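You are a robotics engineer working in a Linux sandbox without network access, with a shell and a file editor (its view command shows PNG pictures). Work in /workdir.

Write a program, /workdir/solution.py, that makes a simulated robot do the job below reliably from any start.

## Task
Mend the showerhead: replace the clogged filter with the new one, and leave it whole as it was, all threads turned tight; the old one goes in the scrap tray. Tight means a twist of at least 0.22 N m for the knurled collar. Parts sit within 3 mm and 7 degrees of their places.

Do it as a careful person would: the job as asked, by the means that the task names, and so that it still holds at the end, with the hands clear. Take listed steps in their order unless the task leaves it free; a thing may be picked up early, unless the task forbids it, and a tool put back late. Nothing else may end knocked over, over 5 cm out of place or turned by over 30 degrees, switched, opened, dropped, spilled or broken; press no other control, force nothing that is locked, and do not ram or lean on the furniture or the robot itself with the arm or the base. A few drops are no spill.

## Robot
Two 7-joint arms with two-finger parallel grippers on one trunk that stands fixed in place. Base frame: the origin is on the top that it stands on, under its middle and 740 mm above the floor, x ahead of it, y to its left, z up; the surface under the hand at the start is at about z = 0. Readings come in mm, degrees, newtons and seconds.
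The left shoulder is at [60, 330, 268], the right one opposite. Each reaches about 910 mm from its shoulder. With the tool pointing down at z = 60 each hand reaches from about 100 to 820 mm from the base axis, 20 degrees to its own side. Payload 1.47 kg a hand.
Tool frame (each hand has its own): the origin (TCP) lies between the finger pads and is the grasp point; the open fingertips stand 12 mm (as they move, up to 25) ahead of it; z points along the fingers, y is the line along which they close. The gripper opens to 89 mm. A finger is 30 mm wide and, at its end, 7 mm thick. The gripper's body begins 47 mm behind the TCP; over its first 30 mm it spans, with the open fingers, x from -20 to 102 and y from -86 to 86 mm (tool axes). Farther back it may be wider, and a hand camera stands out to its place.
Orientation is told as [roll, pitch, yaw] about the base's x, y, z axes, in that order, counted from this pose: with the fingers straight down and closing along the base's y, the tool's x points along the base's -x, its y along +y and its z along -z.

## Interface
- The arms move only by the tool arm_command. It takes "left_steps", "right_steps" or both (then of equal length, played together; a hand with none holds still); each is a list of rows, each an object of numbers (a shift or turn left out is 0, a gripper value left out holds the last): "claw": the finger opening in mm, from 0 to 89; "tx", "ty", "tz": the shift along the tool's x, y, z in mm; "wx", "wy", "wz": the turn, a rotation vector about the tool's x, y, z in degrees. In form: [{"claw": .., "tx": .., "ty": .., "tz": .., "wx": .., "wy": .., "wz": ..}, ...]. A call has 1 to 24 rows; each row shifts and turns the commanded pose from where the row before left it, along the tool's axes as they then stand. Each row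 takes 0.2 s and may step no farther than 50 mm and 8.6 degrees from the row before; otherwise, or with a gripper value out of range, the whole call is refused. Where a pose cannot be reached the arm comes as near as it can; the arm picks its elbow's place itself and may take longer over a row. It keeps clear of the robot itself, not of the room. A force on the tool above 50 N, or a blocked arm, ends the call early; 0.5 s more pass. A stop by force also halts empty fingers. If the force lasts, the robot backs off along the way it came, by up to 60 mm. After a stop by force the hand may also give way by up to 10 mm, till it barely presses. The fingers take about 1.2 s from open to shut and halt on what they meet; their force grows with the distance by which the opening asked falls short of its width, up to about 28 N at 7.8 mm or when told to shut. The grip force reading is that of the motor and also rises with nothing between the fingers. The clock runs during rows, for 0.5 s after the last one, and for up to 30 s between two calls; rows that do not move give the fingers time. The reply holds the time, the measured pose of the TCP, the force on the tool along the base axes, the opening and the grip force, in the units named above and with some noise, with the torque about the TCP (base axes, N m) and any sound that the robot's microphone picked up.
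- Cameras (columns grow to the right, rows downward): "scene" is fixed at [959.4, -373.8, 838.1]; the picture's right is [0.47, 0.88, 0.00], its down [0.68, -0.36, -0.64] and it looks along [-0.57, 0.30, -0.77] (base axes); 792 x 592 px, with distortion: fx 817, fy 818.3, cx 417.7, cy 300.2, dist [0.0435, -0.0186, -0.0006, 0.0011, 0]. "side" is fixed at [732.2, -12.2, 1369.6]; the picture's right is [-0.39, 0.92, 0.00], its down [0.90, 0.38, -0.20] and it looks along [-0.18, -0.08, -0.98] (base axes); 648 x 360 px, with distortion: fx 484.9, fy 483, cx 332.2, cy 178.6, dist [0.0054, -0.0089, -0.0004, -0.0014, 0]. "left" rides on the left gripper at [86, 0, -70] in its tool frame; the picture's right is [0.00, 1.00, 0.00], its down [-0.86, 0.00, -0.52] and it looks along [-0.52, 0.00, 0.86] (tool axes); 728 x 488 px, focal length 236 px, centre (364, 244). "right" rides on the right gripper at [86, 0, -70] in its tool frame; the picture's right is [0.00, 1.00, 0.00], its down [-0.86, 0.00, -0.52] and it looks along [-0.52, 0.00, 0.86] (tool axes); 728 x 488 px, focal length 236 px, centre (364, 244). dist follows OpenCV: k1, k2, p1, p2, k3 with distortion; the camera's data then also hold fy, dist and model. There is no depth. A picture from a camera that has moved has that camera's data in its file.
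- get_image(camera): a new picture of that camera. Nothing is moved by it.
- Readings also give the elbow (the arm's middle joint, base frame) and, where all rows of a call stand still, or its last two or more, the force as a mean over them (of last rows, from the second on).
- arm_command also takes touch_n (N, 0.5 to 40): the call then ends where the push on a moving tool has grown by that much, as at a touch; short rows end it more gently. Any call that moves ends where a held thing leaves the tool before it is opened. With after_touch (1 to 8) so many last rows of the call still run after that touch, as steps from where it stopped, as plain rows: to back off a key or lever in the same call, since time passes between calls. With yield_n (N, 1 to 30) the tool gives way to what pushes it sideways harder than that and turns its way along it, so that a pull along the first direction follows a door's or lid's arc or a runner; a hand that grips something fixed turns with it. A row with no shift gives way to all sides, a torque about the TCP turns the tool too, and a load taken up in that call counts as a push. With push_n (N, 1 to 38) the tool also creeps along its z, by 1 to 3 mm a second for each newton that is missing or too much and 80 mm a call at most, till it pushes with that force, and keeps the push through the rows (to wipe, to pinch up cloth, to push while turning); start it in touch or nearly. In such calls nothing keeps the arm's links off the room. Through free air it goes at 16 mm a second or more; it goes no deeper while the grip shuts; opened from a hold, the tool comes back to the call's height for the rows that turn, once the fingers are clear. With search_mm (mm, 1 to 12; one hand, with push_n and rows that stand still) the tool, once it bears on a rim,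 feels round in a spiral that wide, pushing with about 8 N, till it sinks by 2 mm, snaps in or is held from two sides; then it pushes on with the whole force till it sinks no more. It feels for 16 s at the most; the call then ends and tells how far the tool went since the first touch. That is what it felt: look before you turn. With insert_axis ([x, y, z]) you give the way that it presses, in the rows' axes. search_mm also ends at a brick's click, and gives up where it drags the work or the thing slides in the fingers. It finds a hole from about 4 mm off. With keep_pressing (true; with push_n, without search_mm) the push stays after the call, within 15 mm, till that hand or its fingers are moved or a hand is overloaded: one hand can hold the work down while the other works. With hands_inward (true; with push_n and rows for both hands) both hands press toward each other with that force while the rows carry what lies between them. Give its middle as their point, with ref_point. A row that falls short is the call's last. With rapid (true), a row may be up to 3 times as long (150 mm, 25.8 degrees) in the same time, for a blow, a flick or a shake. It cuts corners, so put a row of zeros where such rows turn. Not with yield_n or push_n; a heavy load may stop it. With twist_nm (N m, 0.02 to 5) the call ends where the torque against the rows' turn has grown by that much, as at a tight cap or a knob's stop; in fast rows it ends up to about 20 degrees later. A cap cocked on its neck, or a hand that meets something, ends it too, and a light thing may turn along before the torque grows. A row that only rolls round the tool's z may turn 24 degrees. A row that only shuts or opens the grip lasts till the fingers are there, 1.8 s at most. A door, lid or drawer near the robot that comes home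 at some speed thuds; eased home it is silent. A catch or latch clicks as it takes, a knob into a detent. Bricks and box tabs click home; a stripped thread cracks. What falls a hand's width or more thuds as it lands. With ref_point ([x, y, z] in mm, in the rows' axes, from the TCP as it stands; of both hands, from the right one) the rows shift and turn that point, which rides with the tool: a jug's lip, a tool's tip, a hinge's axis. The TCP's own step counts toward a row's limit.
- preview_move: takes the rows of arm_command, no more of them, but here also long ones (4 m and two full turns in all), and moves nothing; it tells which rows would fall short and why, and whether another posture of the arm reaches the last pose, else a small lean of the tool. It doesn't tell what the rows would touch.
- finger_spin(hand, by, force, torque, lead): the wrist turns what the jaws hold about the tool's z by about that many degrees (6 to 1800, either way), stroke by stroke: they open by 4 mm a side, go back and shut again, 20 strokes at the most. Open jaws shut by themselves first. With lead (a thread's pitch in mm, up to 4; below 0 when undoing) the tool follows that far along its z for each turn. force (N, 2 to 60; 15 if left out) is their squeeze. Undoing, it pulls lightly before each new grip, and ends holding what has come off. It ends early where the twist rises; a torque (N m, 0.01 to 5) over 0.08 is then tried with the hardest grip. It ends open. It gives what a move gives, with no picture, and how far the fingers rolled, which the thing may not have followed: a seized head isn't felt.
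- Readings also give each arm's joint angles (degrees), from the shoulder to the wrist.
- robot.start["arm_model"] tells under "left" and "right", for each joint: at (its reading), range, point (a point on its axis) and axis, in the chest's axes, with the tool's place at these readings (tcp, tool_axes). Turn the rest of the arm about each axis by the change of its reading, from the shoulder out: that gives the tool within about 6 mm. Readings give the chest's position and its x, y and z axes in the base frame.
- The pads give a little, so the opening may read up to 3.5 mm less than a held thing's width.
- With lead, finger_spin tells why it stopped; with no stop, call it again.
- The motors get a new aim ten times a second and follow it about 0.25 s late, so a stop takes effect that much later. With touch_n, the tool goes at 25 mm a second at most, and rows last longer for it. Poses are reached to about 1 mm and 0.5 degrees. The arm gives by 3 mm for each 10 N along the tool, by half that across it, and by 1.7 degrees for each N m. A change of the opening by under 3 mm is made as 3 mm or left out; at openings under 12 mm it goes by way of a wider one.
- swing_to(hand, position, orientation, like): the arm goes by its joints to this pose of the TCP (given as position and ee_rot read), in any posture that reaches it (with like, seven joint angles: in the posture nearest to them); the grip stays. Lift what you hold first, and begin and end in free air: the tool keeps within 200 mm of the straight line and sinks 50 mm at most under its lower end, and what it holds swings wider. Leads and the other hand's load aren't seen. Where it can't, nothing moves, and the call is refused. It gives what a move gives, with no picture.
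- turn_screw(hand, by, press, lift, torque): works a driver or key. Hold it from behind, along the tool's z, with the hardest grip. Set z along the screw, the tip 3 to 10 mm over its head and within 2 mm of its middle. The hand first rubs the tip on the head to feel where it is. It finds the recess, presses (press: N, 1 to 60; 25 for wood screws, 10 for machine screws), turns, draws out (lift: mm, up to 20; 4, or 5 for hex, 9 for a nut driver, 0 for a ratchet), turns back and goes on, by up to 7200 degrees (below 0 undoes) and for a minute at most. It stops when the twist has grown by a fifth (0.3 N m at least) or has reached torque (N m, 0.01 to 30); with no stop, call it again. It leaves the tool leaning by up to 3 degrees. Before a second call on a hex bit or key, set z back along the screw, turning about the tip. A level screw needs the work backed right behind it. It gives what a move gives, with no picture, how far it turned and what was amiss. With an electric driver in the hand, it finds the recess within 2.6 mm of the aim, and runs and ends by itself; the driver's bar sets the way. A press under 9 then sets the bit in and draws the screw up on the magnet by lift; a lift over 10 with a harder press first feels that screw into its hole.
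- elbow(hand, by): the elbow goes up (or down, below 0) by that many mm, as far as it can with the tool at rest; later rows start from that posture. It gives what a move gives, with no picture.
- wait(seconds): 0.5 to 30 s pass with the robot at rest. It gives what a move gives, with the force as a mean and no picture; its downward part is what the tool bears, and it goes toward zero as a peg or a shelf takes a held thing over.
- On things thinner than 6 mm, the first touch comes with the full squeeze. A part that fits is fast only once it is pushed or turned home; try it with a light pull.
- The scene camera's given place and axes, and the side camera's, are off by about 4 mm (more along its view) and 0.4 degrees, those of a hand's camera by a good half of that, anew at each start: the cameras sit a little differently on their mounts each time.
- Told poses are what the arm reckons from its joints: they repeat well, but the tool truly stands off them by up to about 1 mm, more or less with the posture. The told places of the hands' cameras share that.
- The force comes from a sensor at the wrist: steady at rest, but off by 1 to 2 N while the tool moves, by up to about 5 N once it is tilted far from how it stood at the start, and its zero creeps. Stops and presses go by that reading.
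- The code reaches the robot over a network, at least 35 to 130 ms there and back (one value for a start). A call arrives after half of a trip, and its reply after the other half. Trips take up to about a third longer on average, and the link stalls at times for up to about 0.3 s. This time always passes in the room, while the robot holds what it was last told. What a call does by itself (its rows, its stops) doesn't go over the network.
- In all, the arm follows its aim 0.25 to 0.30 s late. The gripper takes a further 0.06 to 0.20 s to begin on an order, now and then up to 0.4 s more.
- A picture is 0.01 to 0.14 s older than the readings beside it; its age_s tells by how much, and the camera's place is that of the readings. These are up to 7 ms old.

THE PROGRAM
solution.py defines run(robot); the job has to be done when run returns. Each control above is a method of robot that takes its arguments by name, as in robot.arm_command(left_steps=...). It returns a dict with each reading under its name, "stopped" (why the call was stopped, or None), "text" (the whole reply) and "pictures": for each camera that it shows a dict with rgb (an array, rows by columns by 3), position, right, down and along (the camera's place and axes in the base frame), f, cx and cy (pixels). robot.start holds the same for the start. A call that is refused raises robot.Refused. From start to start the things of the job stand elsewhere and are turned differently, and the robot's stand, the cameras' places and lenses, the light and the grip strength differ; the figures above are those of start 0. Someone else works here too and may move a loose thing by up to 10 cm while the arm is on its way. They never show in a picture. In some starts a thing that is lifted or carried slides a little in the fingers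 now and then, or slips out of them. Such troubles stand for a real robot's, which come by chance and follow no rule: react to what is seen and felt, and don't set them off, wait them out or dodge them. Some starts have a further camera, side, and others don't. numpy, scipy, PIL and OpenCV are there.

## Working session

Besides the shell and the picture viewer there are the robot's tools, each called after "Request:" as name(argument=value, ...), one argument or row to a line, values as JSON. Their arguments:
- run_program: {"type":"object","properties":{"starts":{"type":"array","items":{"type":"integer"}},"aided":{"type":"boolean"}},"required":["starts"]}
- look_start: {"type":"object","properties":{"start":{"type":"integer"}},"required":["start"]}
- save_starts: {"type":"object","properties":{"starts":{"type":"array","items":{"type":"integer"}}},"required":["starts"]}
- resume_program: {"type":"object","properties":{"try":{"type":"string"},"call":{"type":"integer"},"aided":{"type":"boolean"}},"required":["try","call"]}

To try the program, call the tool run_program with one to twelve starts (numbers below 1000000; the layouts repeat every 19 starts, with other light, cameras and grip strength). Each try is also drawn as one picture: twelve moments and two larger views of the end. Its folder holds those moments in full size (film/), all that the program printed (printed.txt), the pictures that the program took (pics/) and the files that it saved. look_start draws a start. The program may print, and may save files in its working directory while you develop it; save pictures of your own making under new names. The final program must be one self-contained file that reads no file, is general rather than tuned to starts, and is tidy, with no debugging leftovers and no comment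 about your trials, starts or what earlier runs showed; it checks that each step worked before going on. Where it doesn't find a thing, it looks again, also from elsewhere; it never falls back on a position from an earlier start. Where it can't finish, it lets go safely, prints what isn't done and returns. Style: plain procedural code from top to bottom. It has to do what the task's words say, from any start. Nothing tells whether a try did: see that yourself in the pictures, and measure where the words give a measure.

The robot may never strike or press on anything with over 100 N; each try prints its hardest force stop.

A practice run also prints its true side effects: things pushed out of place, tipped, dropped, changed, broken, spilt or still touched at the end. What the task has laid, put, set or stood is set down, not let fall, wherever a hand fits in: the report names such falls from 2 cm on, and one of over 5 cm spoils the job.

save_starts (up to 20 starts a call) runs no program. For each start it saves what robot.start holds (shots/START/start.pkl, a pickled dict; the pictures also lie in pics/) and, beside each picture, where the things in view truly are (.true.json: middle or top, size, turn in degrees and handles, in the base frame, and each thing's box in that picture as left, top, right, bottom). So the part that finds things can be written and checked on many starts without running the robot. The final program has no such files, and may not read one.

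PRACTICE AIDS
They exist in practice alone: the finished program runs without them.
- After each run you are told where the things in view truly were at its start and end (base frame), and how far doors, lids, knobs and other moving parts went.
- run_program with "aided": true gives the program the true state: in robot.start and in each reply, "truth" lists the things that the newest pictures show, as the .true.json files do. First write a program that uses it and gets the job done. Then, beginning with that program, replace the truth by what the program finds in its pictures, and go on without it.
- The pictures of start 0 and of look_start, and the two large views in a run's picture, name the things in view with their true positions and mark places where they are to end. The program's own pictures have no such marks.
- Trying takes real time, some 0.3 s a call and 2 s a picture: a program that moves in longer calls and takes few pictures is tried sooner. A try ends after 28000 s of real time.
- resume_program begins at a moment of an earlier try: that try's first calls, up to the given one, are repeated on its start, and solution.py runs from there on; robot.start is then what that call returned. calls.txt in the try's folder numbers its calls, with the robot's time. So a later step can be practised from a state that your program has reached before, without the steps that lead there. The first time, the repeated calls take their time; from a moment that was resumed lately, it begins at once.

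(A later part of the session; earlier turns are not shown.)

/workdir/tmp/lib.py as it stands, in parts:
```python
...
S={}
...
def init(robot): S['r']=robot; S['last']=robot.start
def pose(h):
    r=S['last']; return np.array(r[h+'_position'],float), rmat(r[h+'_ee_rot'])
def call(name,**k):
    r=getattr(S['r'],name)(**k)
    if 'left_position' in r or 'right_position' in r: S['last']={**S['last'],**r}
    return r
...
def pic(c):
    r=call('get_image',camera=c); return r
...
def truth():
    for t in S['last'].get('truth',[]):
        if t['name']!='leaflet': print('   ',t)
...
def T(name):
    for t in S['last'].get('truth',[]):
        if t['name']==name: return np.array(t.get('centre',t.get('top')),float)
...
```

```bash
cd /workdir; grep -v "^       {'stopped" runs/009_start0/printed.txt | sed 's/ j \[[^]]*\]//;s/ stop None//' | cut -c1-160 | head -100
```

```text
every row is in reach
cmd t 268.9 p [399.6, -75.1, 96.1] rot [-0.1, 0.2, -4.7] F [-3.4, -0.4, 3.2] T [0.02, -0.08, -0.03] w 57.7 ff 26.8
turn t 270.8 p [399.0, -75.1, 95.4] rot [-0.1, -0.1, -124.7] F [-5.4, -2.5, 4.1] T [0.04, -0.15, 0.01] w 57.7 ff 26.8
      {'name': 'knurled collar', 'centre': [400.0, -75.0, 84.0], 'size': [58.0, 58.0, 20.0], 'yaw': 2.0, 'tilt': 0, 'foot_top_z': [74.0, 94.0]}
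regrip t 275.6 p [399.9, -75.0, 94.2] rot [0.0, 0.2, -4.8] F [-0.8, -0.4, 0.5] T [0.02, -0.12, -0.01] w 57.7 ff 26.9
turn t 277.4 p [398.8, -75.5, 93.7] rot [0.0, 0.0, -125.2] F [-4.2, -2.0, 1.6] T [0.05, -0.15, 0.02] w 57.7 ff 27.1
      {'name': 'knurled collar', 'centre': [400.0, -75.0, 83.0], 'size': [58.0, 58.0, 20.0], 'yaw': -119.0, 'tilt': 0, 'foot_top_z': [73.0, 93.0]}
regrip t 282.5 p [400.1, -75.1, 93.8] rot [0.1, -0.1, -4.7] F [-0.7, -0.2, 0.5] T [0.02, -0.1, -0.03] w 57.7 ff 26.9
turn t 284.4 p [398.7, -75.7, 92.9] rot [0.1, -0.1, -125.0] F [-4.1, -1.9, 2.3] T [-0.1, -0.07, 0.03] w 57.7 ff 27.4
      {'name': 'knurled collar', 'centre': [400.0, -75.0, 83.0], 'size': [58.0, 58.0, 20.0], 'yaw': 121.0, 'tilt': 0, 'foot_top_z': [73.0, 93.0]}
regrip t 289.0 p [400.2, -75.2, 92.3] rot [0.2, -0.2, -4.7] F [-0.7, -0.5, 0.7] T [0.1, -0.01, -0.03] w 57.7 ff 27.5
turn t 290.9 p [398.7, -75.9, 91.6] rot [0.2, 0.0, -125.0] F [-3.4, -1.4, 0.3] T [-0.11, -0.07, 0.03] w 57.7 ff 27.5
      {'name': 'knurled collar', 'centre': [400.0, -75.0, 82.0], 'size': [58.0, 58.0, 20.0], 'yaw': 1.0, 'tilt': 0, 'foot_top_z': [72.0, 92.0]}
regrip t 295.4 p [400.3, -75.0, 91.8] rot [0.0, 0.1, -4.8] F [-0.8, -0.3, 0.5] T [0.02, -0.11, 0.0] w 57.7 ff 27.1
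turn t 297.3 p [398.6, -75.6, 91.1] rot [0.0, -0.2, -125.2] F [-4.3, -1.8, 1.9] T [0.04, -0.15, 0.02] w 57.7 ff 27.0
      {'name': 'knurled collar', 'centre': [400.0, -75.0, 81.0], 'size': [58.0, 58.0, 20.0], 'yaw': -120.0, 'tilt': 0, 'foot_top_z': [71.0, 91.0]}
regrip t 302.1 p [400.3, -75.0, 91.5] rot [0.1, 0.0, -4.7] F [-0.8, -0.2, 0.5] T [0.02, -0.11, -0.02] w 57.7 ff 27.5
turn t 304.2 p [398.7, -75.8, 90.9] rot [0.1, -0.2, -125.1] F [-5.1, -3.5, 2.1] T [0.03, -0.19, 0.02] w 57.7 ff 27.4
      {'name': 'knurled collar', 'centre': [400.0, -75.0, 81.0], 'size': [58.0, 58.0, 20.0], 'yaw': 119.0, 'tilt': 0, 'foot_top_z': [71.0, 91.0]}
regrip t 309.1 p [399.9, -75.0, 90.6] rot [0.2, -0.1, -4.9] F [-1.2, -0.5, 0.9] T [0.06, -0.01, 0.02] w 57.7 ff 27.2
turn t 311.0 p [398.9, -75.3, 90.0] rot [0.2, -0.2, -124.9] F [-4.2, -2.0, 2.0] T [-0.1, -0.01, 0.02] w 57.7 ff 27.6
      {'name': 'knurled collar', 'centre': [400.0, -75.0, 80.0], 'size': [58.0, 58.0, 20.0], 'yaw': -1.0, 'tilt': 0, 'foot_top_z': [70.0, 90.0]}
regrip t 315.4 p [400.3, -75.0, 89.4] rot [0.2, 0.0, -4.8] F [-0.8, -0.5, 0.7] T [0.12, -0.03, -0.03] w 58.0 ff 26.4
turn t 317.3 p [398.5, -75.8, 88.7] rot [0.1, -0.2, -125.0] F [-5.0, -3.6, 0.7] T [-0.19, -0.15, 0.03] w 58.0 ff 27.2
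      {'name': 'knurled collar', 'centre': [400.0, -75.0, 79.0], 'size': [58.0, 58.0, 20.0], 'yaw': -121.0, 'tilt': 0, 'foot_top_z': [69.0, 89.0]}
regrip t 322.2 p [400.2, -75.0, 88.8] rot [0.2, 0.0, -4.8] F [-1.0, -0.4, 0.5] T [0.14, -0.1, 0.02] w 58.0 ff 26.8
slow t 323.6 p [400.2, -75.0, 88.8] rot [0.3, 0.0, -7.7] F [-0.8, -0.6, 0.4] T [-0.02, -0.16, -0.06] w 58.0 ff 26.7
slow t 325.1 p [400.2, -75.1, 88.8] rot [0.3, 0.0, -10.7] F [-0.8, -0.7, 0.1] T [0.03, -0.19, -0.05] w 58.0 ff 26.8
slow t 326.6 p [400.2, -75.1, 88.8] rot [0.3, 0.1, -13.6] F [-1.8, -1.3, 0.6] T [0.27, -0.18, 0.01] w 58.0 ff 26.7
slow t 328.1 p [400.2, -75.2, 88.7] rot [0.3, 0.1, -16.7] F [-1.5, -1.2, 1.0] T [0.13, -0.04, -0.02] w 58.0 ff 27.1
slow t 329.6 p [400.2, -75.2, 88.7] rot [0.3, 0.1, -20.0] F [-2.1, -2.2, 2.8] T [-0.21, -0.12, -0.03] w 58.0 ff 26.8
slow t 331.2 p [400.1, -75.3, 88.7] rot [0.2, 0.1, -22.9] F [0.2, 1.6, 0.3] T [-0.15, 0.01, 0.01] w 58.0 ff 26.6
slow t 332.7 p [400.1, -75.3, 88.6] rot [0.1, 0.1, -25.9] F [0.2, 1.0, 0.2] T [0.37, -0.2, -0.01] w 58.0 ff 27.4
slow t 334.2 p [400.1, -75.3, 88.6] rot [0.0, 0.1, -28.6] F [-2.6, -2.4, 2.7] T [-0.07, -0.22, -0.05] w 58.0 ff 26.7
slow t 335.7 p [400.1, -75.3, 88.5] rot [-0.1, 0.1, -32.0] F [-2.9, -3.0, 2.6] T [0.31, -0.33, -0.04] w 58.0 ff 27.1
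slow t 337.3 p [400.1, -75.4, 88.5] rot [0.0, 0.1, -34.7] F [1.5, 2.1, 0.2] T [-0.3, 0.11, 0.0] w 58.0 ff 27.0
      {'name': 'knurled collar', 'centre': [400.0, -75.0, 79.0], 'size': [58.0, 58.0, 20.0], 'yaw': -151.0, 'tilt': 0, 'foot_top_z': [69.0, 89.0]}
      {'name': 'spray face', 'centre': [401.0, -75.0, 96.0], 'size': [49.0, 49.0, 30.0], 'yaw': -1.0, 'tilt': 0, 'foot_top_z': [81.0, 112.0]}
slow t 338.9 p [400.1, -75.4, 88.5] rot [-0.3, 0.1, -37.7] F [-5.4, -6.0, 4.4] T [-0.08, -0.16, -0.03] w 58.0 ff 27.5
slow t 340.4 p [400.1, -75.5, 88.5] rot [-0.1, 0.2, -40.6] F [-2.1, -3.4, 0.2] T [0.42, -0.41, -0.01] w 57.7 ff 26.7
slow t 341.9 p [400.0, -75.4, 88.4] rot [-0.3, -0.1, -44.0] F [-5.8, -6.8, 3.3] T [0.08, -0.18, -0.05] w 57.7 ff 26.6
slow t 343.4 p [400.0, -75.5, 88.5] rot [-0.2, 0.0, -46.5] F [-4.8, -5.8, 0.2] T [0.35, -0.49, -0.05] w 57.7 ff 26.9
slow t 344.9 p [400.0, -75.5, 88.4] rot [-0.3, -0.1, -49.7] F [-2.0, -3.4, 0.2] T [-0.06, -0.06, 0.03] w 57.7 ff 26.7
slow t 346.4 p [399.9, -75.7, 88.2] rot [-0.2, 0.1, -52.7] F [-1.3, -2.6, 0.3] T [0.19, -0.31, 0.01] w 57.7 ff 27.5
slow t 347.9 p [399.9, -75.7, 88.2] rot [-0.3, 0.0, -55.8] F [-0.8, -3.0, 0.3] T [-0.02, -0.22, 0.02] w 57.7 ff 26.9
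slow t 349.4 p [399.8, -75.8, 88.3] rot [-0.1, 0.1, -58.9] F [-1.5, -3.0, 0.3] T [0.09, -0.28, 0.01] w 57.7 ff 26.7
slow t 350.9 p [399.8, -75.7, 88.3] rot [-0.3, -0.2, -61.6] F [-6.2, -7.0, 3.4] T [-0.11, 0.04, -0.02] w 57.7 ff 26.6
slow t 352.4 p [399.7, -75.8, 88.3] rot [-0.2, 0.0, -64.8] F [-3.4, -4.2, 0.4] T [0.22, -0.57, 0.01] w 57.7 ff 27.3
      {'name': 'knurled collar', 'centre': [400.0, -75.0, 79.0], 'size': [58.0, 58.0, 20.0], 'yaw': 180.0, 'tilt': 0, 'foot_top_z': [69.0, 89.0]}
      {'name': 'spray face', 'centre': [401.0, -75.0, 96.0], 'size': [49.0, 49.0, 30.0], 'yaw': -1.0, 'tilt': 0, 'foot_top_z': [81.0, 112.0]}
slow t 354.0 p [399.7, -75.8, 88.2] rot [-0.3, -0.2, -67.7] F [-5.5, -6.4, 2.8] T [-0.14, 0.18, -0.03] w 57.7 ff 26.6
slow t 355.5 p [399.6, -75.8, 88.3] rot [-0.2, 0.0, -70.6] F [-4.7, -5.5, 0.8] T [-0.2, 0.2, -0.01] w 57.7 ff 27.1
slow t 357.0 p [399.6, -75.8, 88.3] rot [-0.2, 0.0, -73.8] F [-5.3, -5.8, 0.2] T [0.15, -0.24, 0.02] w 57.7 ff 26.3
slow t 358.5 p [399.5, -75.8, 88.2] rot [-0.2, -0.2, -76.8] F [-2.3, -4.1, 0.2] T [-0.08, -0.34, -0.05] w 57.7 ff 26.3
slow t 360.0 p [399.5, -75.8, 88.2] rot [-0.2, 0.0, -79.9] F [-0.9, -3.5, 0.1] T [-0.11, -0.23, -0.04] w 57.7 ff 26.8
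slow t 361.5 p [399.4, -75.8, 88.3] rot [-0.2, -0.2, -82.8] F [-2.9, -4.0, 0.1] T [-0.03, -0.44, -0.01] w 57.7 ff 26.5
slow t 363.0 p [399.4, -75.7, 88.2] rot [-0.2, -0.2, -85.8] F [-4.2, -5.0, 0.1] T [-0.07, 0.04, -0.01] w 57.7 ff 26.4
slow t 364.5 p [399.2, -75.9, 88.3] rot [-0.3, -0.1, -88.9] F [-3.0, -4.2, 0.2] T [-0.08, -0.05, 0.02] w 57.7 ff 26.6
slow t 366.0 p [399.2, -75.9, 88.3] rot [-0.3, -0.1, -91.7] F [-2.7, -4.3, 0.3] T [-0.04, 0.11, -0.04] w 57.7 ff 26.7
slow t 367.5 p [399.2, -75.9, 88.3] rot [-0.3, -0.1, -94.8] F [-2.8, -4.4, 0.3] T [-0.09, 0.15, -0.05] w 57.7 ff 26.8
      {'name': 'knurled collar', 'centre': [400.0, -75.0, 79.0], 'size': [58.0, 58.0, 20.0], 'yaw': 150.0, 'tilt': 0, 'foot_top_z': [69.0, 89.0]}
      {'name': 'spray face', 'centre': [401.0, -75.0, 96.0], 'size': [49.0, 49.0, 30.0], 'yaw': -1.0, 'tilt': 0, 'foot_top_z': [81.0, 112.0]}
slow t 369.2 p [399.1, -75.9, 88.3] rot [-0.3, -0.2, -97.5] F [-2.7, -4.3, 0.3] T [-0.07, 0.22, -0.02] w 57.7 ff 26.4
slow t 370.6 p [399.1, -75.9, 88.2] rot [-0.3, -0.2, -101.0] F [-3.0, -4.7, 0.2] T [0.03, 0.24, 0.01] w 57.7 ff 26.0
slow t 372.1 p [399.0, -75.9, 88.2] rot [-0.3, -0.2, -103.9] F [-2.5, -3.9, 0.3] T [-0.03, 0.13, 0.02] w 57.7 ff 26.3
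slow t 373.6 p [399.0, -75.9, 88.2] rot [-0.3, -0.2, -106.8] F [-2.4, -4.0, 0.2] T [-0.02, 0.15, -0.01] w 57.7 ff 26.9
slow t 375.1 p [399.0, -75.9, 88.2] rot [-0.3, -0.2, -109.7] F [-4.3, -3.9, 0.3] T [0.03, 0.24, 0.03] w 57.7 ff 26.5
slow t 376.6 p [398.9, -75.9, 88.1] rot [-0.3, -0.2, -112.6] F [-4.3, -3.8, 0.2] T [0.06, 0.21, -0.03] w 57.7 ff 26.5
slow t 378.1 p [398.9, -75.8, 88.1] rot [-0.3, -0.3, -115.8] F [-4.8, -4.0, 0.2] T [0.09, 0.18, 0.01] w 57.7 ff 26.2
slow t 379.6 p [398.8, -75.8, 88.1] rot [-0.3, -0.3, -118.9] F [-4.6, -3.6, 0.1] T [0.04, 0.18, 0.02] w 57.7 ff 27.1
slow t 381.1 p [398.8, -75.8, 88.1] rot [-0.3, -0.2, -121.8] F [-4.4, -3.7, 0.1] T [-0.02, 0.14, -0.05] w 57.7 ff 26.3
slow t 382.6 p [398.8, -75.8, 88.1] rot [-0.3, -0.2, -124.7] F [-4.5, -3.8, 0.2] T [-0.07, 0.06, -0.06] w 57.7 ff 26.7
      {'name': 'knurled collar', 'centre': [400.0, -75.0, 79.0], 'size': [58.0, 58.0, 20.0], 'yaw': 121.0, 'tilt': 0, 'foot_top_z': [69.0, 89.0]}
      {'name': 'spray face', 'centre': [401.0, -75.0, 96.0], 'size': [49.0, 49.0, 30.0], 'yaw': -1.0, 'tilt': 0, 'foot_top_z': [81.0, 112.0]}
slow t 384.2 p [398.8, -75.5, 88.0] rot [-0.2, -0.5, -127.5] F [-4.5, -4.0, 0.2] T [0.05, -0.06, 0.09] w 57.7 ff 26.8
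slow t 385.7 p [399.3, -75.0, 88.2] rot [0.0, -0.3, -130.1] F [-3.4, -3.1, 0.0] T [0.09, 0.1, 0.21] w 57.7 ff 26.3
slow t 387.2 p [399.9, -74.4, 88.2] rot [-0.1, 0.0, -133.4] F [-3.0, 2.1, 0.2] T [-0.09, -0.29, 0.17] w 57.2 ff 25.6
slow t 389.5 p [399.8, -74.5, 88.5] rot [0.0, -0.1, -136.8] F [-1.0, 0.4, 0.2] T [-0.2, -0.45, -0.18] w 56.4 ff 23.4
slow t 390.9 p [399.7, -74.6, 88.7] rot [0.0, -0.1, -139.5] F [-1.1, -0.3, 0.2] T [0.21, 0.01, 0.34] w 55.9 ff 22.4
slow t 392.4 p [399.7, -74.7, 88.7] rot [0.0, -0.1, -142.3] F [-1.6, -0.2, 0.1] T [0.08, -0.09, 0.46] w 55.9 ff 22.6
slow t 393.9 p [399.6, -74.7, 88.9] rot [0.1, -0.1, -144.9] F [-1.3, 0.0, 0.1] T [0.17, -0.05, 0.59] w 55.9 ff 22.7
slow t 395.4 p [399.6, -74.8, 89.1] rot [0.1, -0.1, -147.6] F [-1.0, -0.1, 0.1] T [-0.43, -0.4, 0.46] w 56.4 ff 23.2
slow t 396.9 p [399.8, -74.6, 89.4] rot [0.1, 0.0, -150.8] F [-0.5, -1.3, 0.2] T [-0.2, -0.29, 0.43] w 56.7 ff 24.7
slow t 398.4 p [399.6, -74.7, 89.4] rot [0.1, 0.0, -153.9] F [-0.8, -1.1, 0.4] T [0.36, -0.01, 0.6] w 57.7 ff 25.5
      {'name': 'knurled collar', 'centre': [400.0, -75.0, 79.0], 'size': [58.0, 58.0, 20.0], 'yaw': 108.0, 'tilt': 0, 'foot_top_z': [69.0, 89.0]}
      {'name': 'spray face', 'centre': [401.0, -75.0, 96.0], 'size': [49.0, 49.0, 30.0], 'yaw': -1.0, 'tilt': 0, 'foot_top_z': [81.0, 112.0]}
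```

```bash
cd /workdir; tail -1 runs/009_start0/calls.txt;  grep -n " 322\.[0-9] s" runs/009_start0/calls.txt
cat tmp/lib.py > solution.py; cat >> solution.py <<'E'
def run(robot):
    init(robot)
    h='right'
    for i in range(20):
        r=call('arm_command',right_steps=[{'wz':4}])
        if 'sound' in r['text'] or 'crack' in r['text']: print(r['text'])
        ts=[call('wait',seconds=0.5)['right_torque'][2] for j in range(4)]
        pic(h); t=[t for t in S['last']['truth'] if t['name']=='knurled collar'][0]
        print(r['right_ee_rot'][2],r['right_width'],r['right_finger_force'],r['right_torque'][2],ts,t['yaw'],t['centre'])
E
```

```text
284 398.5 s get_image
229:229 322.2 s arm_command
```

Request:
resume_program(
  try="009_start0",
  call=284,
  aided=true,
)

```text
start 0: the program ran to its end; ended at 517 s after 120 calls; force stops 0; side effects: shower collar is still touched; picture: runs/010_start0/film.png
truly, at the start (base frame, mm): new filter middle [269.0, -78.0, 30.0], turned 75.0 degrees; spray face middle [400.0, -75.0, 96.0], turned 0.0 degrees; knurled collar middle [400.0, -75.0, 79.0], turned 0.0 degrees; scrap tray top [696.0, -2.0, 4.0], turned -7.0 degrees; leaflet middle [284.0, 122.0, 133.0], turned 6.0 degrees
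truly, at the end (base frame, mm): spray face middle [401.0, -75.0, 96.0], turned -1.0 degrees; knurled collar middle [400.0, -75.0, 79.0], turned 106.0 degrees; clogged filter middle [697.0, -2.0, 34.0], turned 0.0 degrees; scrap tray top [696.0, -2.0, 4.0], turned -7.0 degrees; leaflet middle [284.0, 122.0, 133.0], turned 6.0 degrees; scrap tray middle [696.0, -2.0, 14.0], turned -7.0 degrees
-158.1 58.0 26.5 0.52 [0.3, 0.27, 0.26, -0.1] 108.0 [400.0, -75.0, 79.0]
-161.8 58.0 27.3 0.53 [0.03, 0.14, -0.11, 0.06] 108.0 [400.0, -75.0, 79.0]
-166.2 57.7 26.8 0.43 [0.23, -0.27, 0.05, 0.05] 108.0 [400.0, -75.0, 79.0]
-170.1 57.2 25.6 0.33 [-0.21, -0.01, -0.04, -0.4] 108.0 [400.0, -75.0, 79.0]
-174.9 56.4 23.4 -0.28 [-0.41, -0.44, -0.21, -0.19] 108.0 [400.0, -75.0, 79.0]
-177.4 55.9 22.9 0.76 [0.45, 0.4, 0.32, 0.15] 108.0 [400.0, -75.0, 79.0]
178.2 57.2 25.2 0.74 [0.46, 0.47, 0.51, 0.48] 108.0 [400.0, -75.0, 79.0]
174.4 57.7 26.5 0.72 [0.37, 0.21, 0.29, 0.38] 107.0 [400.0, -75.0, 79.0]
170.3 58.0 27.2 0.64 [0.29, 0.21, 0.35, 0.17] 107.0 [400.0, -75.0, 79.0]
166.3 58.0 27.5 0.53 [0.38, 0.18, 0.02, 0.09] 107.0 [400.0, -75.0, 79.0]
162.1 57.7 27.1 0.41 [0.22, 0.26, -0.14, 0.03] 107.0 [400.0, -75.0, 79.0]
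157.7 57.2 25.1 0.29 [0.22, 0.1, -0.26, -0.35] 107.0 [400.0, -75.0, 79.0]
153.4 56.4 23.3 0.09 [0.05, -0.1, -0.11, 0.09] 107.0 [400.0, -75.0, 79.0]
150.8 56.4 23.3 0.76 [0.51, 0.36, 0.4, 0.41] 107.0 [400.0, -75.0, 79.0]
146.5 57.2 24.9 0.73 [0.41, 0.18, 0.29, 0.29] 107.0 [400.0, -75.0, 79.0]
142.4 57.7 26.4 0.63 [0.33, 0.25, 0.24, 0.19] 106.0 [400.0, -75.0, 79.0]
138.2 58.0 27.2 0.54 [0.22, 0.14, 0.11, 0.06] 106.0 [400.0, -75.0, 79.0]
134.1 58.0 27.3 0.43 [0.33, 0.07, -0.04, -0.04] 106.0 [400.0, -75.0, 79.0]
130.0 57.7 26.7 0.33 [0.08, -0.15, -0.03, -0.09] 106.0 [400.0, -75.0, 79.0]
125.3 56.7 24.8 0.09 [0.02, -0.26, -0.33, -0.26] 106.0 [400.0, -75.0, 79.0]
```

```bash
cd /workdir; 
cat tmp/lib.py > solution.py; cat >> solution.py <<'E'
def run(robot):
    init(robot)
    h='right'
    p0,R=pose(h); z0=p0[2]
    w=robot.start['right_width']
    depth={160:60,159:60,140:22,150:38,145:50}[int(round(z0))]
    for ax in ('tx','ty'):
      for d in (1.5,2.5,3.5,5,-1.5,-2.5,-3.5,-5):
        call('arm_command',right_steps=[{ax:d}])
        r=call('arm_command',right_steps=[{'tz':depth/15}]*15,touch_n=5)
        p,R=pose(h)
        print(ax,d,'end off',np.round(R.T@(p-p0),1),'z',p[2],'F',r['right_wrist_force'],r['right_width'],bool(r['stopped']))
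        up=z0-p[2] if r['stopped'] else depth
        r=call('arm_command',right_steps=[{'tz':-up/5}]*5+[{ax:-d}])
        if r['stopped']: print(r['stopped']); return
    pic(h); truth()
E
```

```text
(no output)
```

Request:
resume_program(
  try="008_start0",
  call=151,
  aided=true,
)

```text
start 0: the program crashed; ended at 202 s after 0 calls; force stops 0; side effects: none; picture: runs/011_start0/film.png
truly, at the start (base frame, mm): new filter middle [269.0, -78.0, 30.0], turned 75.0 degrees; spray face middle [400.0, -75.0, 96.0], turned 0.0 degrees; knurled collar middle [400.0, -75.0, 79.0], turned 0.0 degrees; scrap tray top [696.0, -2.0, 4.0], turned -7.0 degrees; leaflet middle [284.0, 122.0, 133.0], turned 6.0 degrees
truly, at the end (base frame, mm): new filter middle [321.0, -42.0, 17.0], turned 150.0 degrees; diffuser disc middle [321.0, -205.0, 5.0], turned 0.0 degrees; spray face middle [402.0, -236.0, 15.0], turned -4.0 degrees; knurled collar middle [491.0, -206.0, 10.0], turned 81.0 degrees; clogged filter middle [697.0, -2.0, 34.0], turned 0.0 degrees; scrap tray top [696.0, -2.0, 4.0], turned -7.0 degrees; leaflet middle [284.0, 122.0, 133.0], turned 6.0 degrees; scrap tray middle [696.0, -2.0, 14.0], turned -7.0 degrees
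Traceback (most recent call last):
  File "solution.py", line 64, in run
    depth={160:60,159:60,140:22,150:38,145:50}[int(round(z0))]
          ~~~~~~~~~~~~~~~~~~~~~~~~~~~~~~~~~~~~^^^^^^^^^^^^^^^^
KeyError: 158
```

Request:
resume_program(
  try="008_start0",
  call=167,
  aided=true,
)

```text
start 0: the program crashed; ended at 222 s after 0 calls; force stops 1, the hardest at 50 N; side effects: none; picture: runs/012_start0/film.png
truly, at the start (base frame, mm): new filter middle [269.0, -78.0, 30.0], turned 75.0 degrees; spray face middle [400.0, -75.0, 96.0], turned 0.0 degrees; knurled collar middle [400.0, -75.0, 79.0], turned 0.0 degrees; scrap tray top [696.0, -2.0, 4.0], turned -7.0 degrees; leaflet middle [284.0, 122.0, 133.0], turned 6.0 degrees
truly, at the end (base frame, mm): new filter middle [321.0, -42.0, 17.0], turned 150.0 degrees; diffuser disc middle [321.0, -205.0, 5.0], turned 0.0 degrees; spray face middle [402.0, -236.0, 15.0], turned -4.0 degrees; knurled collar middle [491.0, -206.0, 10.0], turned 81.0 degrees; clogged filter middle [697.0, -2.0, 34.0], turned 0.0 degrees; scrap tray top [696.0, -2.0, 4.0], turned -7.0 degrees; leaflet middle [284.0, 122.0, 133.0], turned 6.0 degrees; scrap tray middle [696.0, -2.0, 14.0], turned -7.0 degrees
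Traceback (most recent call last):
  File "solution.py", line 64, in run
    depth={160:60,159:60,140:22,150:38,145:50}[int(round(z0))]
          ~~~~~~~~~~~~~~~~~~~~~~~~~~~~~~~~~~~~^^^^^^^^^^^^^^^^
KeyError: 139
```

Request:
resume_program(
  try="008_start0",
  call=183,
  aided=true,
)

```text
start 0: the program crashed; ended at 244 s after 0 calls; force stops 0; side effects: none; picture: runs/013_start0/film.png
truly, at the start (base frame, mm): new filter middle [269.0, -78.0, 30.0], turned 75.0 degrees; spray face middle [400.0, -75.0, 96.0], turned 0.0 degrees; knurled collar middle [400.0, -75.0, 79.0], turned 0.0 degrees; scrap tray top [696.0, -2.0, 4.0], turned -7.0 degrees; leaflet middle [284.0, 122.0, 133.0], turned 6.0 degrees
truly, at the end (base frame, mm): new filter middle [321.0, -42.0, 17.0], turned 150.0 degrees; diffuser disc middle [321.0, -205.0, 5.0], turned 0.0 degrees; spray face middle [402.0, -236.0, 15.0], turned -4.0 degrees; knurled collar middle [491.0, -206.0, 10.0], turned 81.0 degrees; clogged filter middle [697.0, -2.0, 34.0], turned 0.0 degrees; scrap tray top [696.0, -2.0, 4.0], turned -7.0 degrees; leaflet middle [284.0, 122.0, 133.0], turned 6.0 degrees; scrap tray middle [696.0, -2.0, 14.0], turned -7.0 degrees
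Traceback (most recent call last):
  File "solution.py", line 64, in run
    depth={160:60,159:60,140:22,150:38,145:50}[int(round(z0))]
          ~~~~~~~~~~~~~~~~~~~~~~~~~~~~~~~~~~~~^^^^^^^^^^^^^^^^
KeyError: 137
```

Request:
resume_program(
  try="008_start0",
  call=201,
  aided=true,
)

```text
start 0: the program crashed; ended at 272 s after 0 calls; force stops 0; side effects: none; picture: runs/014_start0/film.png
truly, at the start (base frame, mm): new filter middle [269.0, -78.0, 30.0], turned 75.0 degrees; spray face middle [400.0, -75.0, 96.0], turned 0.0 degrees; knurled collar middle [400.0, -75.0, 79.0], turned 0.0 degrees; scrap tray top [696.0, -2.0, 4.0], turned -7.0 degrees; leaflet middle [284.0, 122.0, 133.0], turned 6.0 degrees
truly, at the end (base frame, mm): new filter middle [321.0, -42.0, 17.0], turned 150.0 degrees; diffuser disc middle [321.0, -205.0, 5.0], turned 0.0 degrees; spray face middle [407.0, -202.0, 15.0], turned 14.0 degrees; knurled collar middle [471.0, -225.0, 10.0], turned 89.0 degrees; clogged filter middle [697.0, -2.0, 34.0], turned 0.0 degrees; scrap tray top [696.0, -2.0, 4.0], turned -7.0 degrees; leaflet middle [284.0, 122.0, 133.0], turned 6.0 degrees; scrap tray middle [696.0, -2.0, 14.0], turned -7.0 degrees
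Traceback (most recent call last):
  File "solution.py", line 64, in run
    depth={160:60,159:60,140:22,150:38,145:50}[int(round(z0))]
          ~~~~~~~~~~~~~~~~~~~~~~~~~~~~~~~~~~~~^^^^^^^^^^^^^^^^
KeyError: 52
```

```bash
cd /workdir; for r in 011 012 013 014; do echo $r; grep "^t[xy]" runs/${r}_start0/printed.txt | head -8; done
```

```text
011
012
013
014
```

```bash
cd /workdir; cat > tmp/geo.py <<'E'
import pickle,json,numpy as np,cv2
def proj(pic,P):
    P=np.asarray(P,float)-pic['position']
    z=P@pic['along']; x=P@pic['right']/z; y=P@pic['down']/z
    if 'dist' in pic:
        k1,k2,p1,p2,k3=pic['dist']; r=x*x+y*y; g=1+k1*r+k2*r*r+k3*r**3
        x,y=x*g+2*p1*x*y+p2*(r+2*x*x),y*g+p1*(r+2*y*y)+2*p2*x*y
    return np.stack([pic['cx']+pic['f']*x,pic['cy']+pic.get('fy',pic['f'])*y],-1)
def load(s): return pickle.load(open(f'shots/{s}/start.pkl','rb'))
def line(im,pic,P,col,sc=1):
    cv2.polylines(im,[np.round((proj(pic,P)+.5)*sc-.5).astype(np.int32)],False,col,1,cv2.LINE_AA)
def circ(c,r):
    a=np.linspace(0,2*np.pi,40); return np.array(c)+r*np.stack([np.cos(a),np.sin(a),0*a],-1)
def box(im,pic,lo,hi,col,R=np.eye(3),p=np.zeros(3),sc=1):
    for a in range(3):
        for i in (0,1):
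            for j in (0,1):
                A=np.zeros((2,3)); A[:,a]=lo[a],hi[a]; A[:,(a+1)%3]=(lo,hi)[i][(a+1)%3]; A[:,(a+2)%3]=(lo,hi)[j][(a+2)%3]
                line(im,pic,A@R.T+p,col,sc)
E
cat > tmp/g1.py <<'E'
from geo import *
ims=[]
for s in (3,4,5,14,17,15):
    d=load(s); pic=d['pictures']['scene']; im=pic['rgb'][:,:,::-1].copy()
    for z in (0,35): line(im,pic,circ([0,0,z],45),(0,255,255))
    for z in (100,200,300,400,500): line(im,pic,circ([0,0,z],18),(0,255,255))
    box(im,pic,[-90,-25,75],[55,25,95],(0,0,255))
    for h,y in (('left',330),('right',-330)):
        for z in (0,100,200): line(im,pic,circ([60,y,z],63 if z==0 else 45),(255,255,0))
        p=np.array(d[h+'_position']); R=np.diag([-1.,1,-1])
        box(im,pic,[-20,-86,-77],[102,86,-47],(255,0,255),R,p)
        box(im,pic,[-15,-58,-47],[15,58,12],(255,0,255),R,p)
        for z in (150,200,250,300): line(im,pic,circ(p+[0,0,z],45),(0,255,0))
    ims.append(cv2.resize(im,None,fx=.85,fy=.85,interpolation=cv2.INTER_AREA))
cv2.imwrite('tmp/a.png',np.vstack([np.hstack(ims[:3]),np.hstack(ims[3:])]))
E
python3 tmp/g1.py
```

```text
(no output)
```

View /workdir/tmp/a.png

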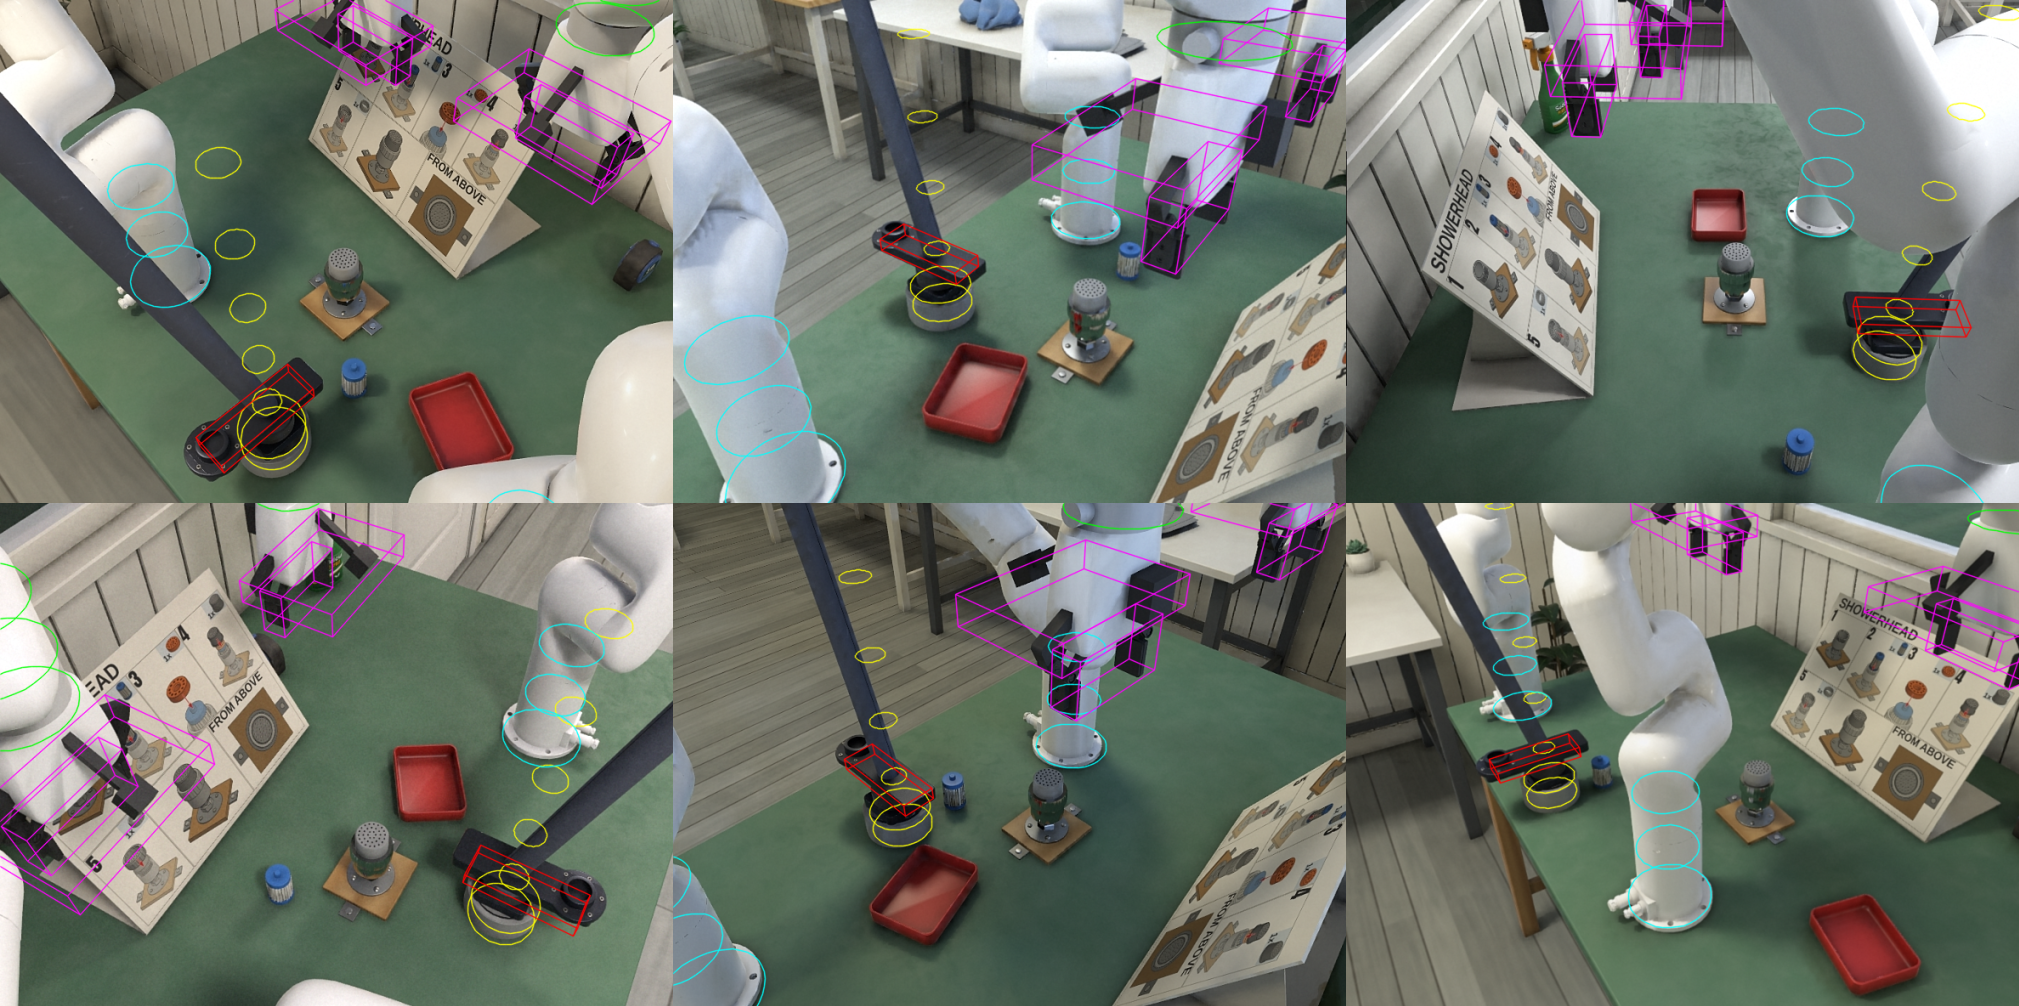

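```bash
cd /workdir; cat >> tmp/geo.py <<'E'
def ray(pic,u,v):
    x=(u-pic['cx'])/pic['f'];y=(v-pic['cy'])/pic.get('fy',pic['f'])
    r=x*x+y*y
    if 'dist' in pic: g=1+pic['dist'][0]*r+pic['dist'][1]*r*r; x/=g;y/=g
    return np.array(pic['along'])+x*np.array(pic['right'])+y*np.array(pic['down'])
def hit(pic,u,v,ax,val):
    d=ray(pic,u,v);o=np.array(pic['position']);return o+d*(val-o[ax])/d[ax]
E
cat > tmp/g2.py <<'E'
from geo import *
for s,pts in ((14,[(520,862-503),(670,730-503),(455,850-503),(605,905-503)]),(17,[(893-673,765-503),(808-673,0)]),(4,[(925-673,235),(855-673,0)]),(3,[(260,390),(0,120)]),(15,[(1543-1346,745-503),(1412-1346,0)])):
    pic=load(s)['pictures']['scene']
    print(s,[np.round(hit(pic,u/.85,v/.85,1,0)) for u,v in pts])
ims=[]
for s,crop in ((4,(480,0,792,350)),(17,(380,0,692,350)),(9,(480,100,792,450)),(12,(220,30,532,380)),(10,(250,0,562,350)),(0,(100,0,412,350))):
    d=load(s); pic=d['pictures']['scene']; im=cv2.resize(pic['rgb'][:,:,::-1],None,fx=2,fy=2,interpolation=cv2.INTER_CUBIC)
    for h in ('left','right'):
        p=np.array(d[h+'_position']); R=np.diag([-1.,1,-1])
        box(im,pic,[70,-16,-92],[104,16,-58],(255,0,255),R,p,2)
        box(im,pic,[-60,-22,-125],[-25,22,-75],(0,255,255),R,p,2)
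        box(im,pic,[-15,-58,-30],[15,58,12],(255,0,255),R,p,2)
        box(im,pic,[-18,-86,-90],[18,86,-30],(0,0,255),R,p,2)
        box(im,pic,[-36,-58,-150],[36,58,-55],(255,255,0),R,p,2)
        for z in (150,200,250,300): line(im,pic,circ(p+[0,0,z],45),(0,255,0),2)
    ims.append(im[crop[1]*2:crop[3]*2,crop[0]*2:crop[2]*2])
cv2.imwrite('tmp/a.png',np.vstack([np.hstack(ims[:3]),np.hstack(ims[3:])]))
E
python3 tmp/g2.py
```

```text
14 [array([ -1.,   0., 136.]), array([-77.,   0., 417.]), array([79.,  0., 98.]), array([-106.,    0.,  127.])]
17 [array([  5.,  -0., 123.]), array([-69.,   0., 463.])]
4 [array([-20.,   0., 115.]), array([-90.,   0., 423.])]
3 [array([ -6.,   0., 136.]), array([-134.,    0.,  618.])]
15 [array([ -0.,   0., 105.]), array([-107.,    0.,  516.])]
```

View /workdir/tmp/a.png

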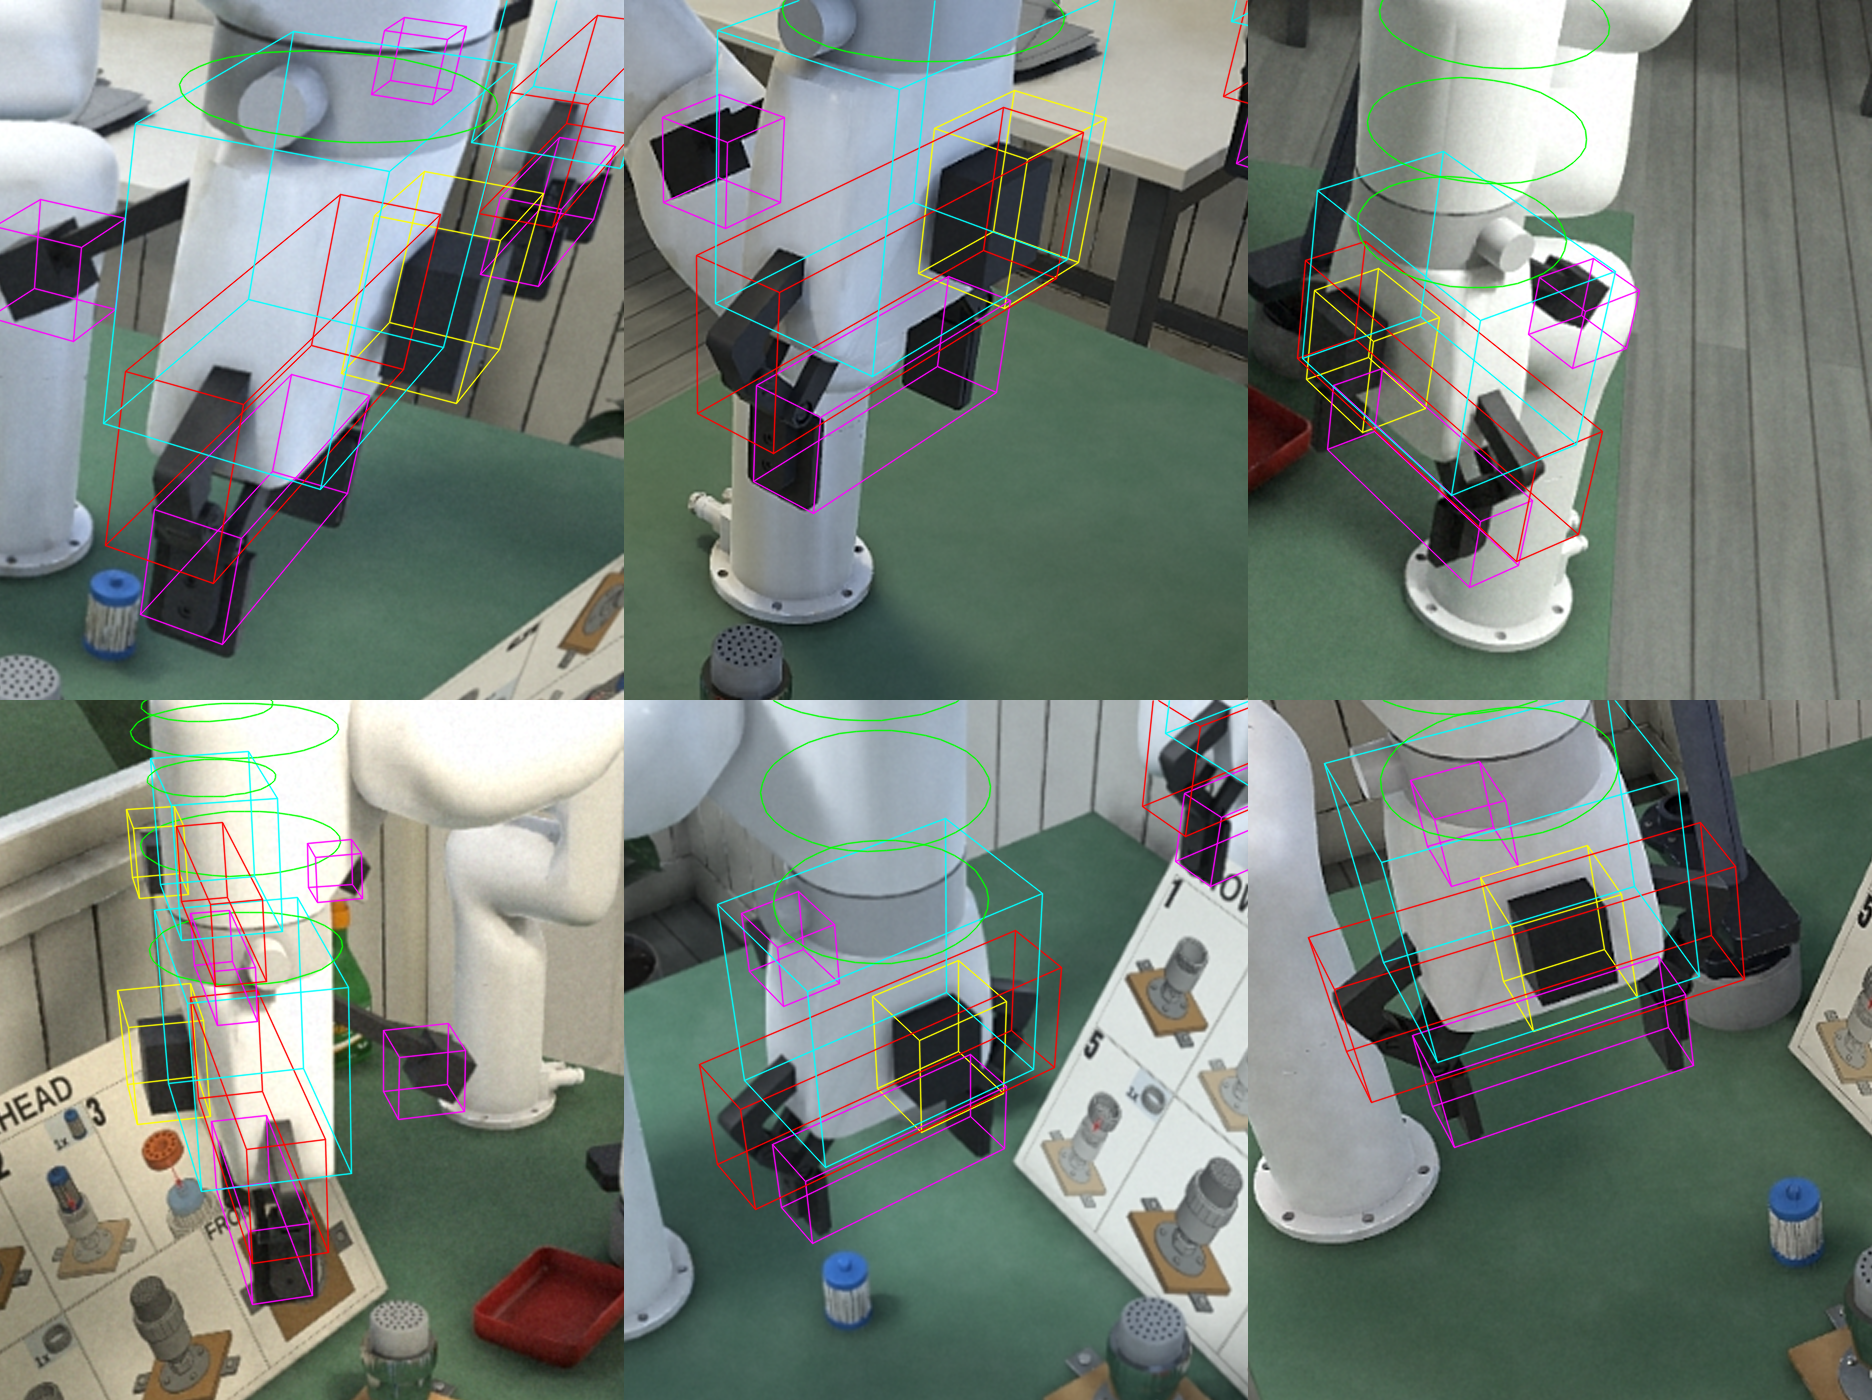

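```bash
cd /workdir; cat >> tmp/geo.py <<'E'
def pic(path):
    d=json.load(open(path+'.json')); d['rgb']=cv2.imread(path+'.png')[:,:,::-1].copy(); return d
E
cat > tmp/g3.py <<'E'
from geo import *
# rectified top views on a given plane, 10 px/mm
def rect(f,c,z,half=35):
    p=pic(f); g=np.arange(-half*7,half*7)/7
    X,Y=np.meshgrid(g,g); uv=proj(p,np.stack([c[0]+Y,c[1]+X,z+0*X],-1)).astype(np.float32)
    im=cv2.remap(p['rgb'][:,:,::-1],uv[...,0],uv[...,1],cv2.INTER_CUBIC)
    im=np.ascontiguousarray(np.clip(im*1.4,0,255).astype(np.uint8))
    for k in range(-30,31,5): cv2.line(im,(half*7+k*7,0),(half*7+k*7,8 if k%10 else 16),(0,255,255),1);cv2.line(im,(0,half*7+k*7),(8 if k%10 else 16,half*7+k*7),(0,255,255),1)
    return im
P='runs/007_start0/pics/';Q='runs/008_start0/pics/'
H=(400,-75)
ims=[rect(P+'004_right',H,111.5),rect(P+'083_right',H,141),rect(P+'120_right',H,124),rect(P+'137_right',H,145),rect(P+'150_right',H,81),rect(P+'131_right',H,81),rect(P+'102_right',H,117),rect('runs/006_start2/pics/068_right',(384,-369),30.5)]
cv2.imwrite('tmp/a.png',np.vstack([np.hstack(ims[:4]),np.hstack(ims[4:])]))
E
python3 tmp/g3.py
```

```text
(no output)
```

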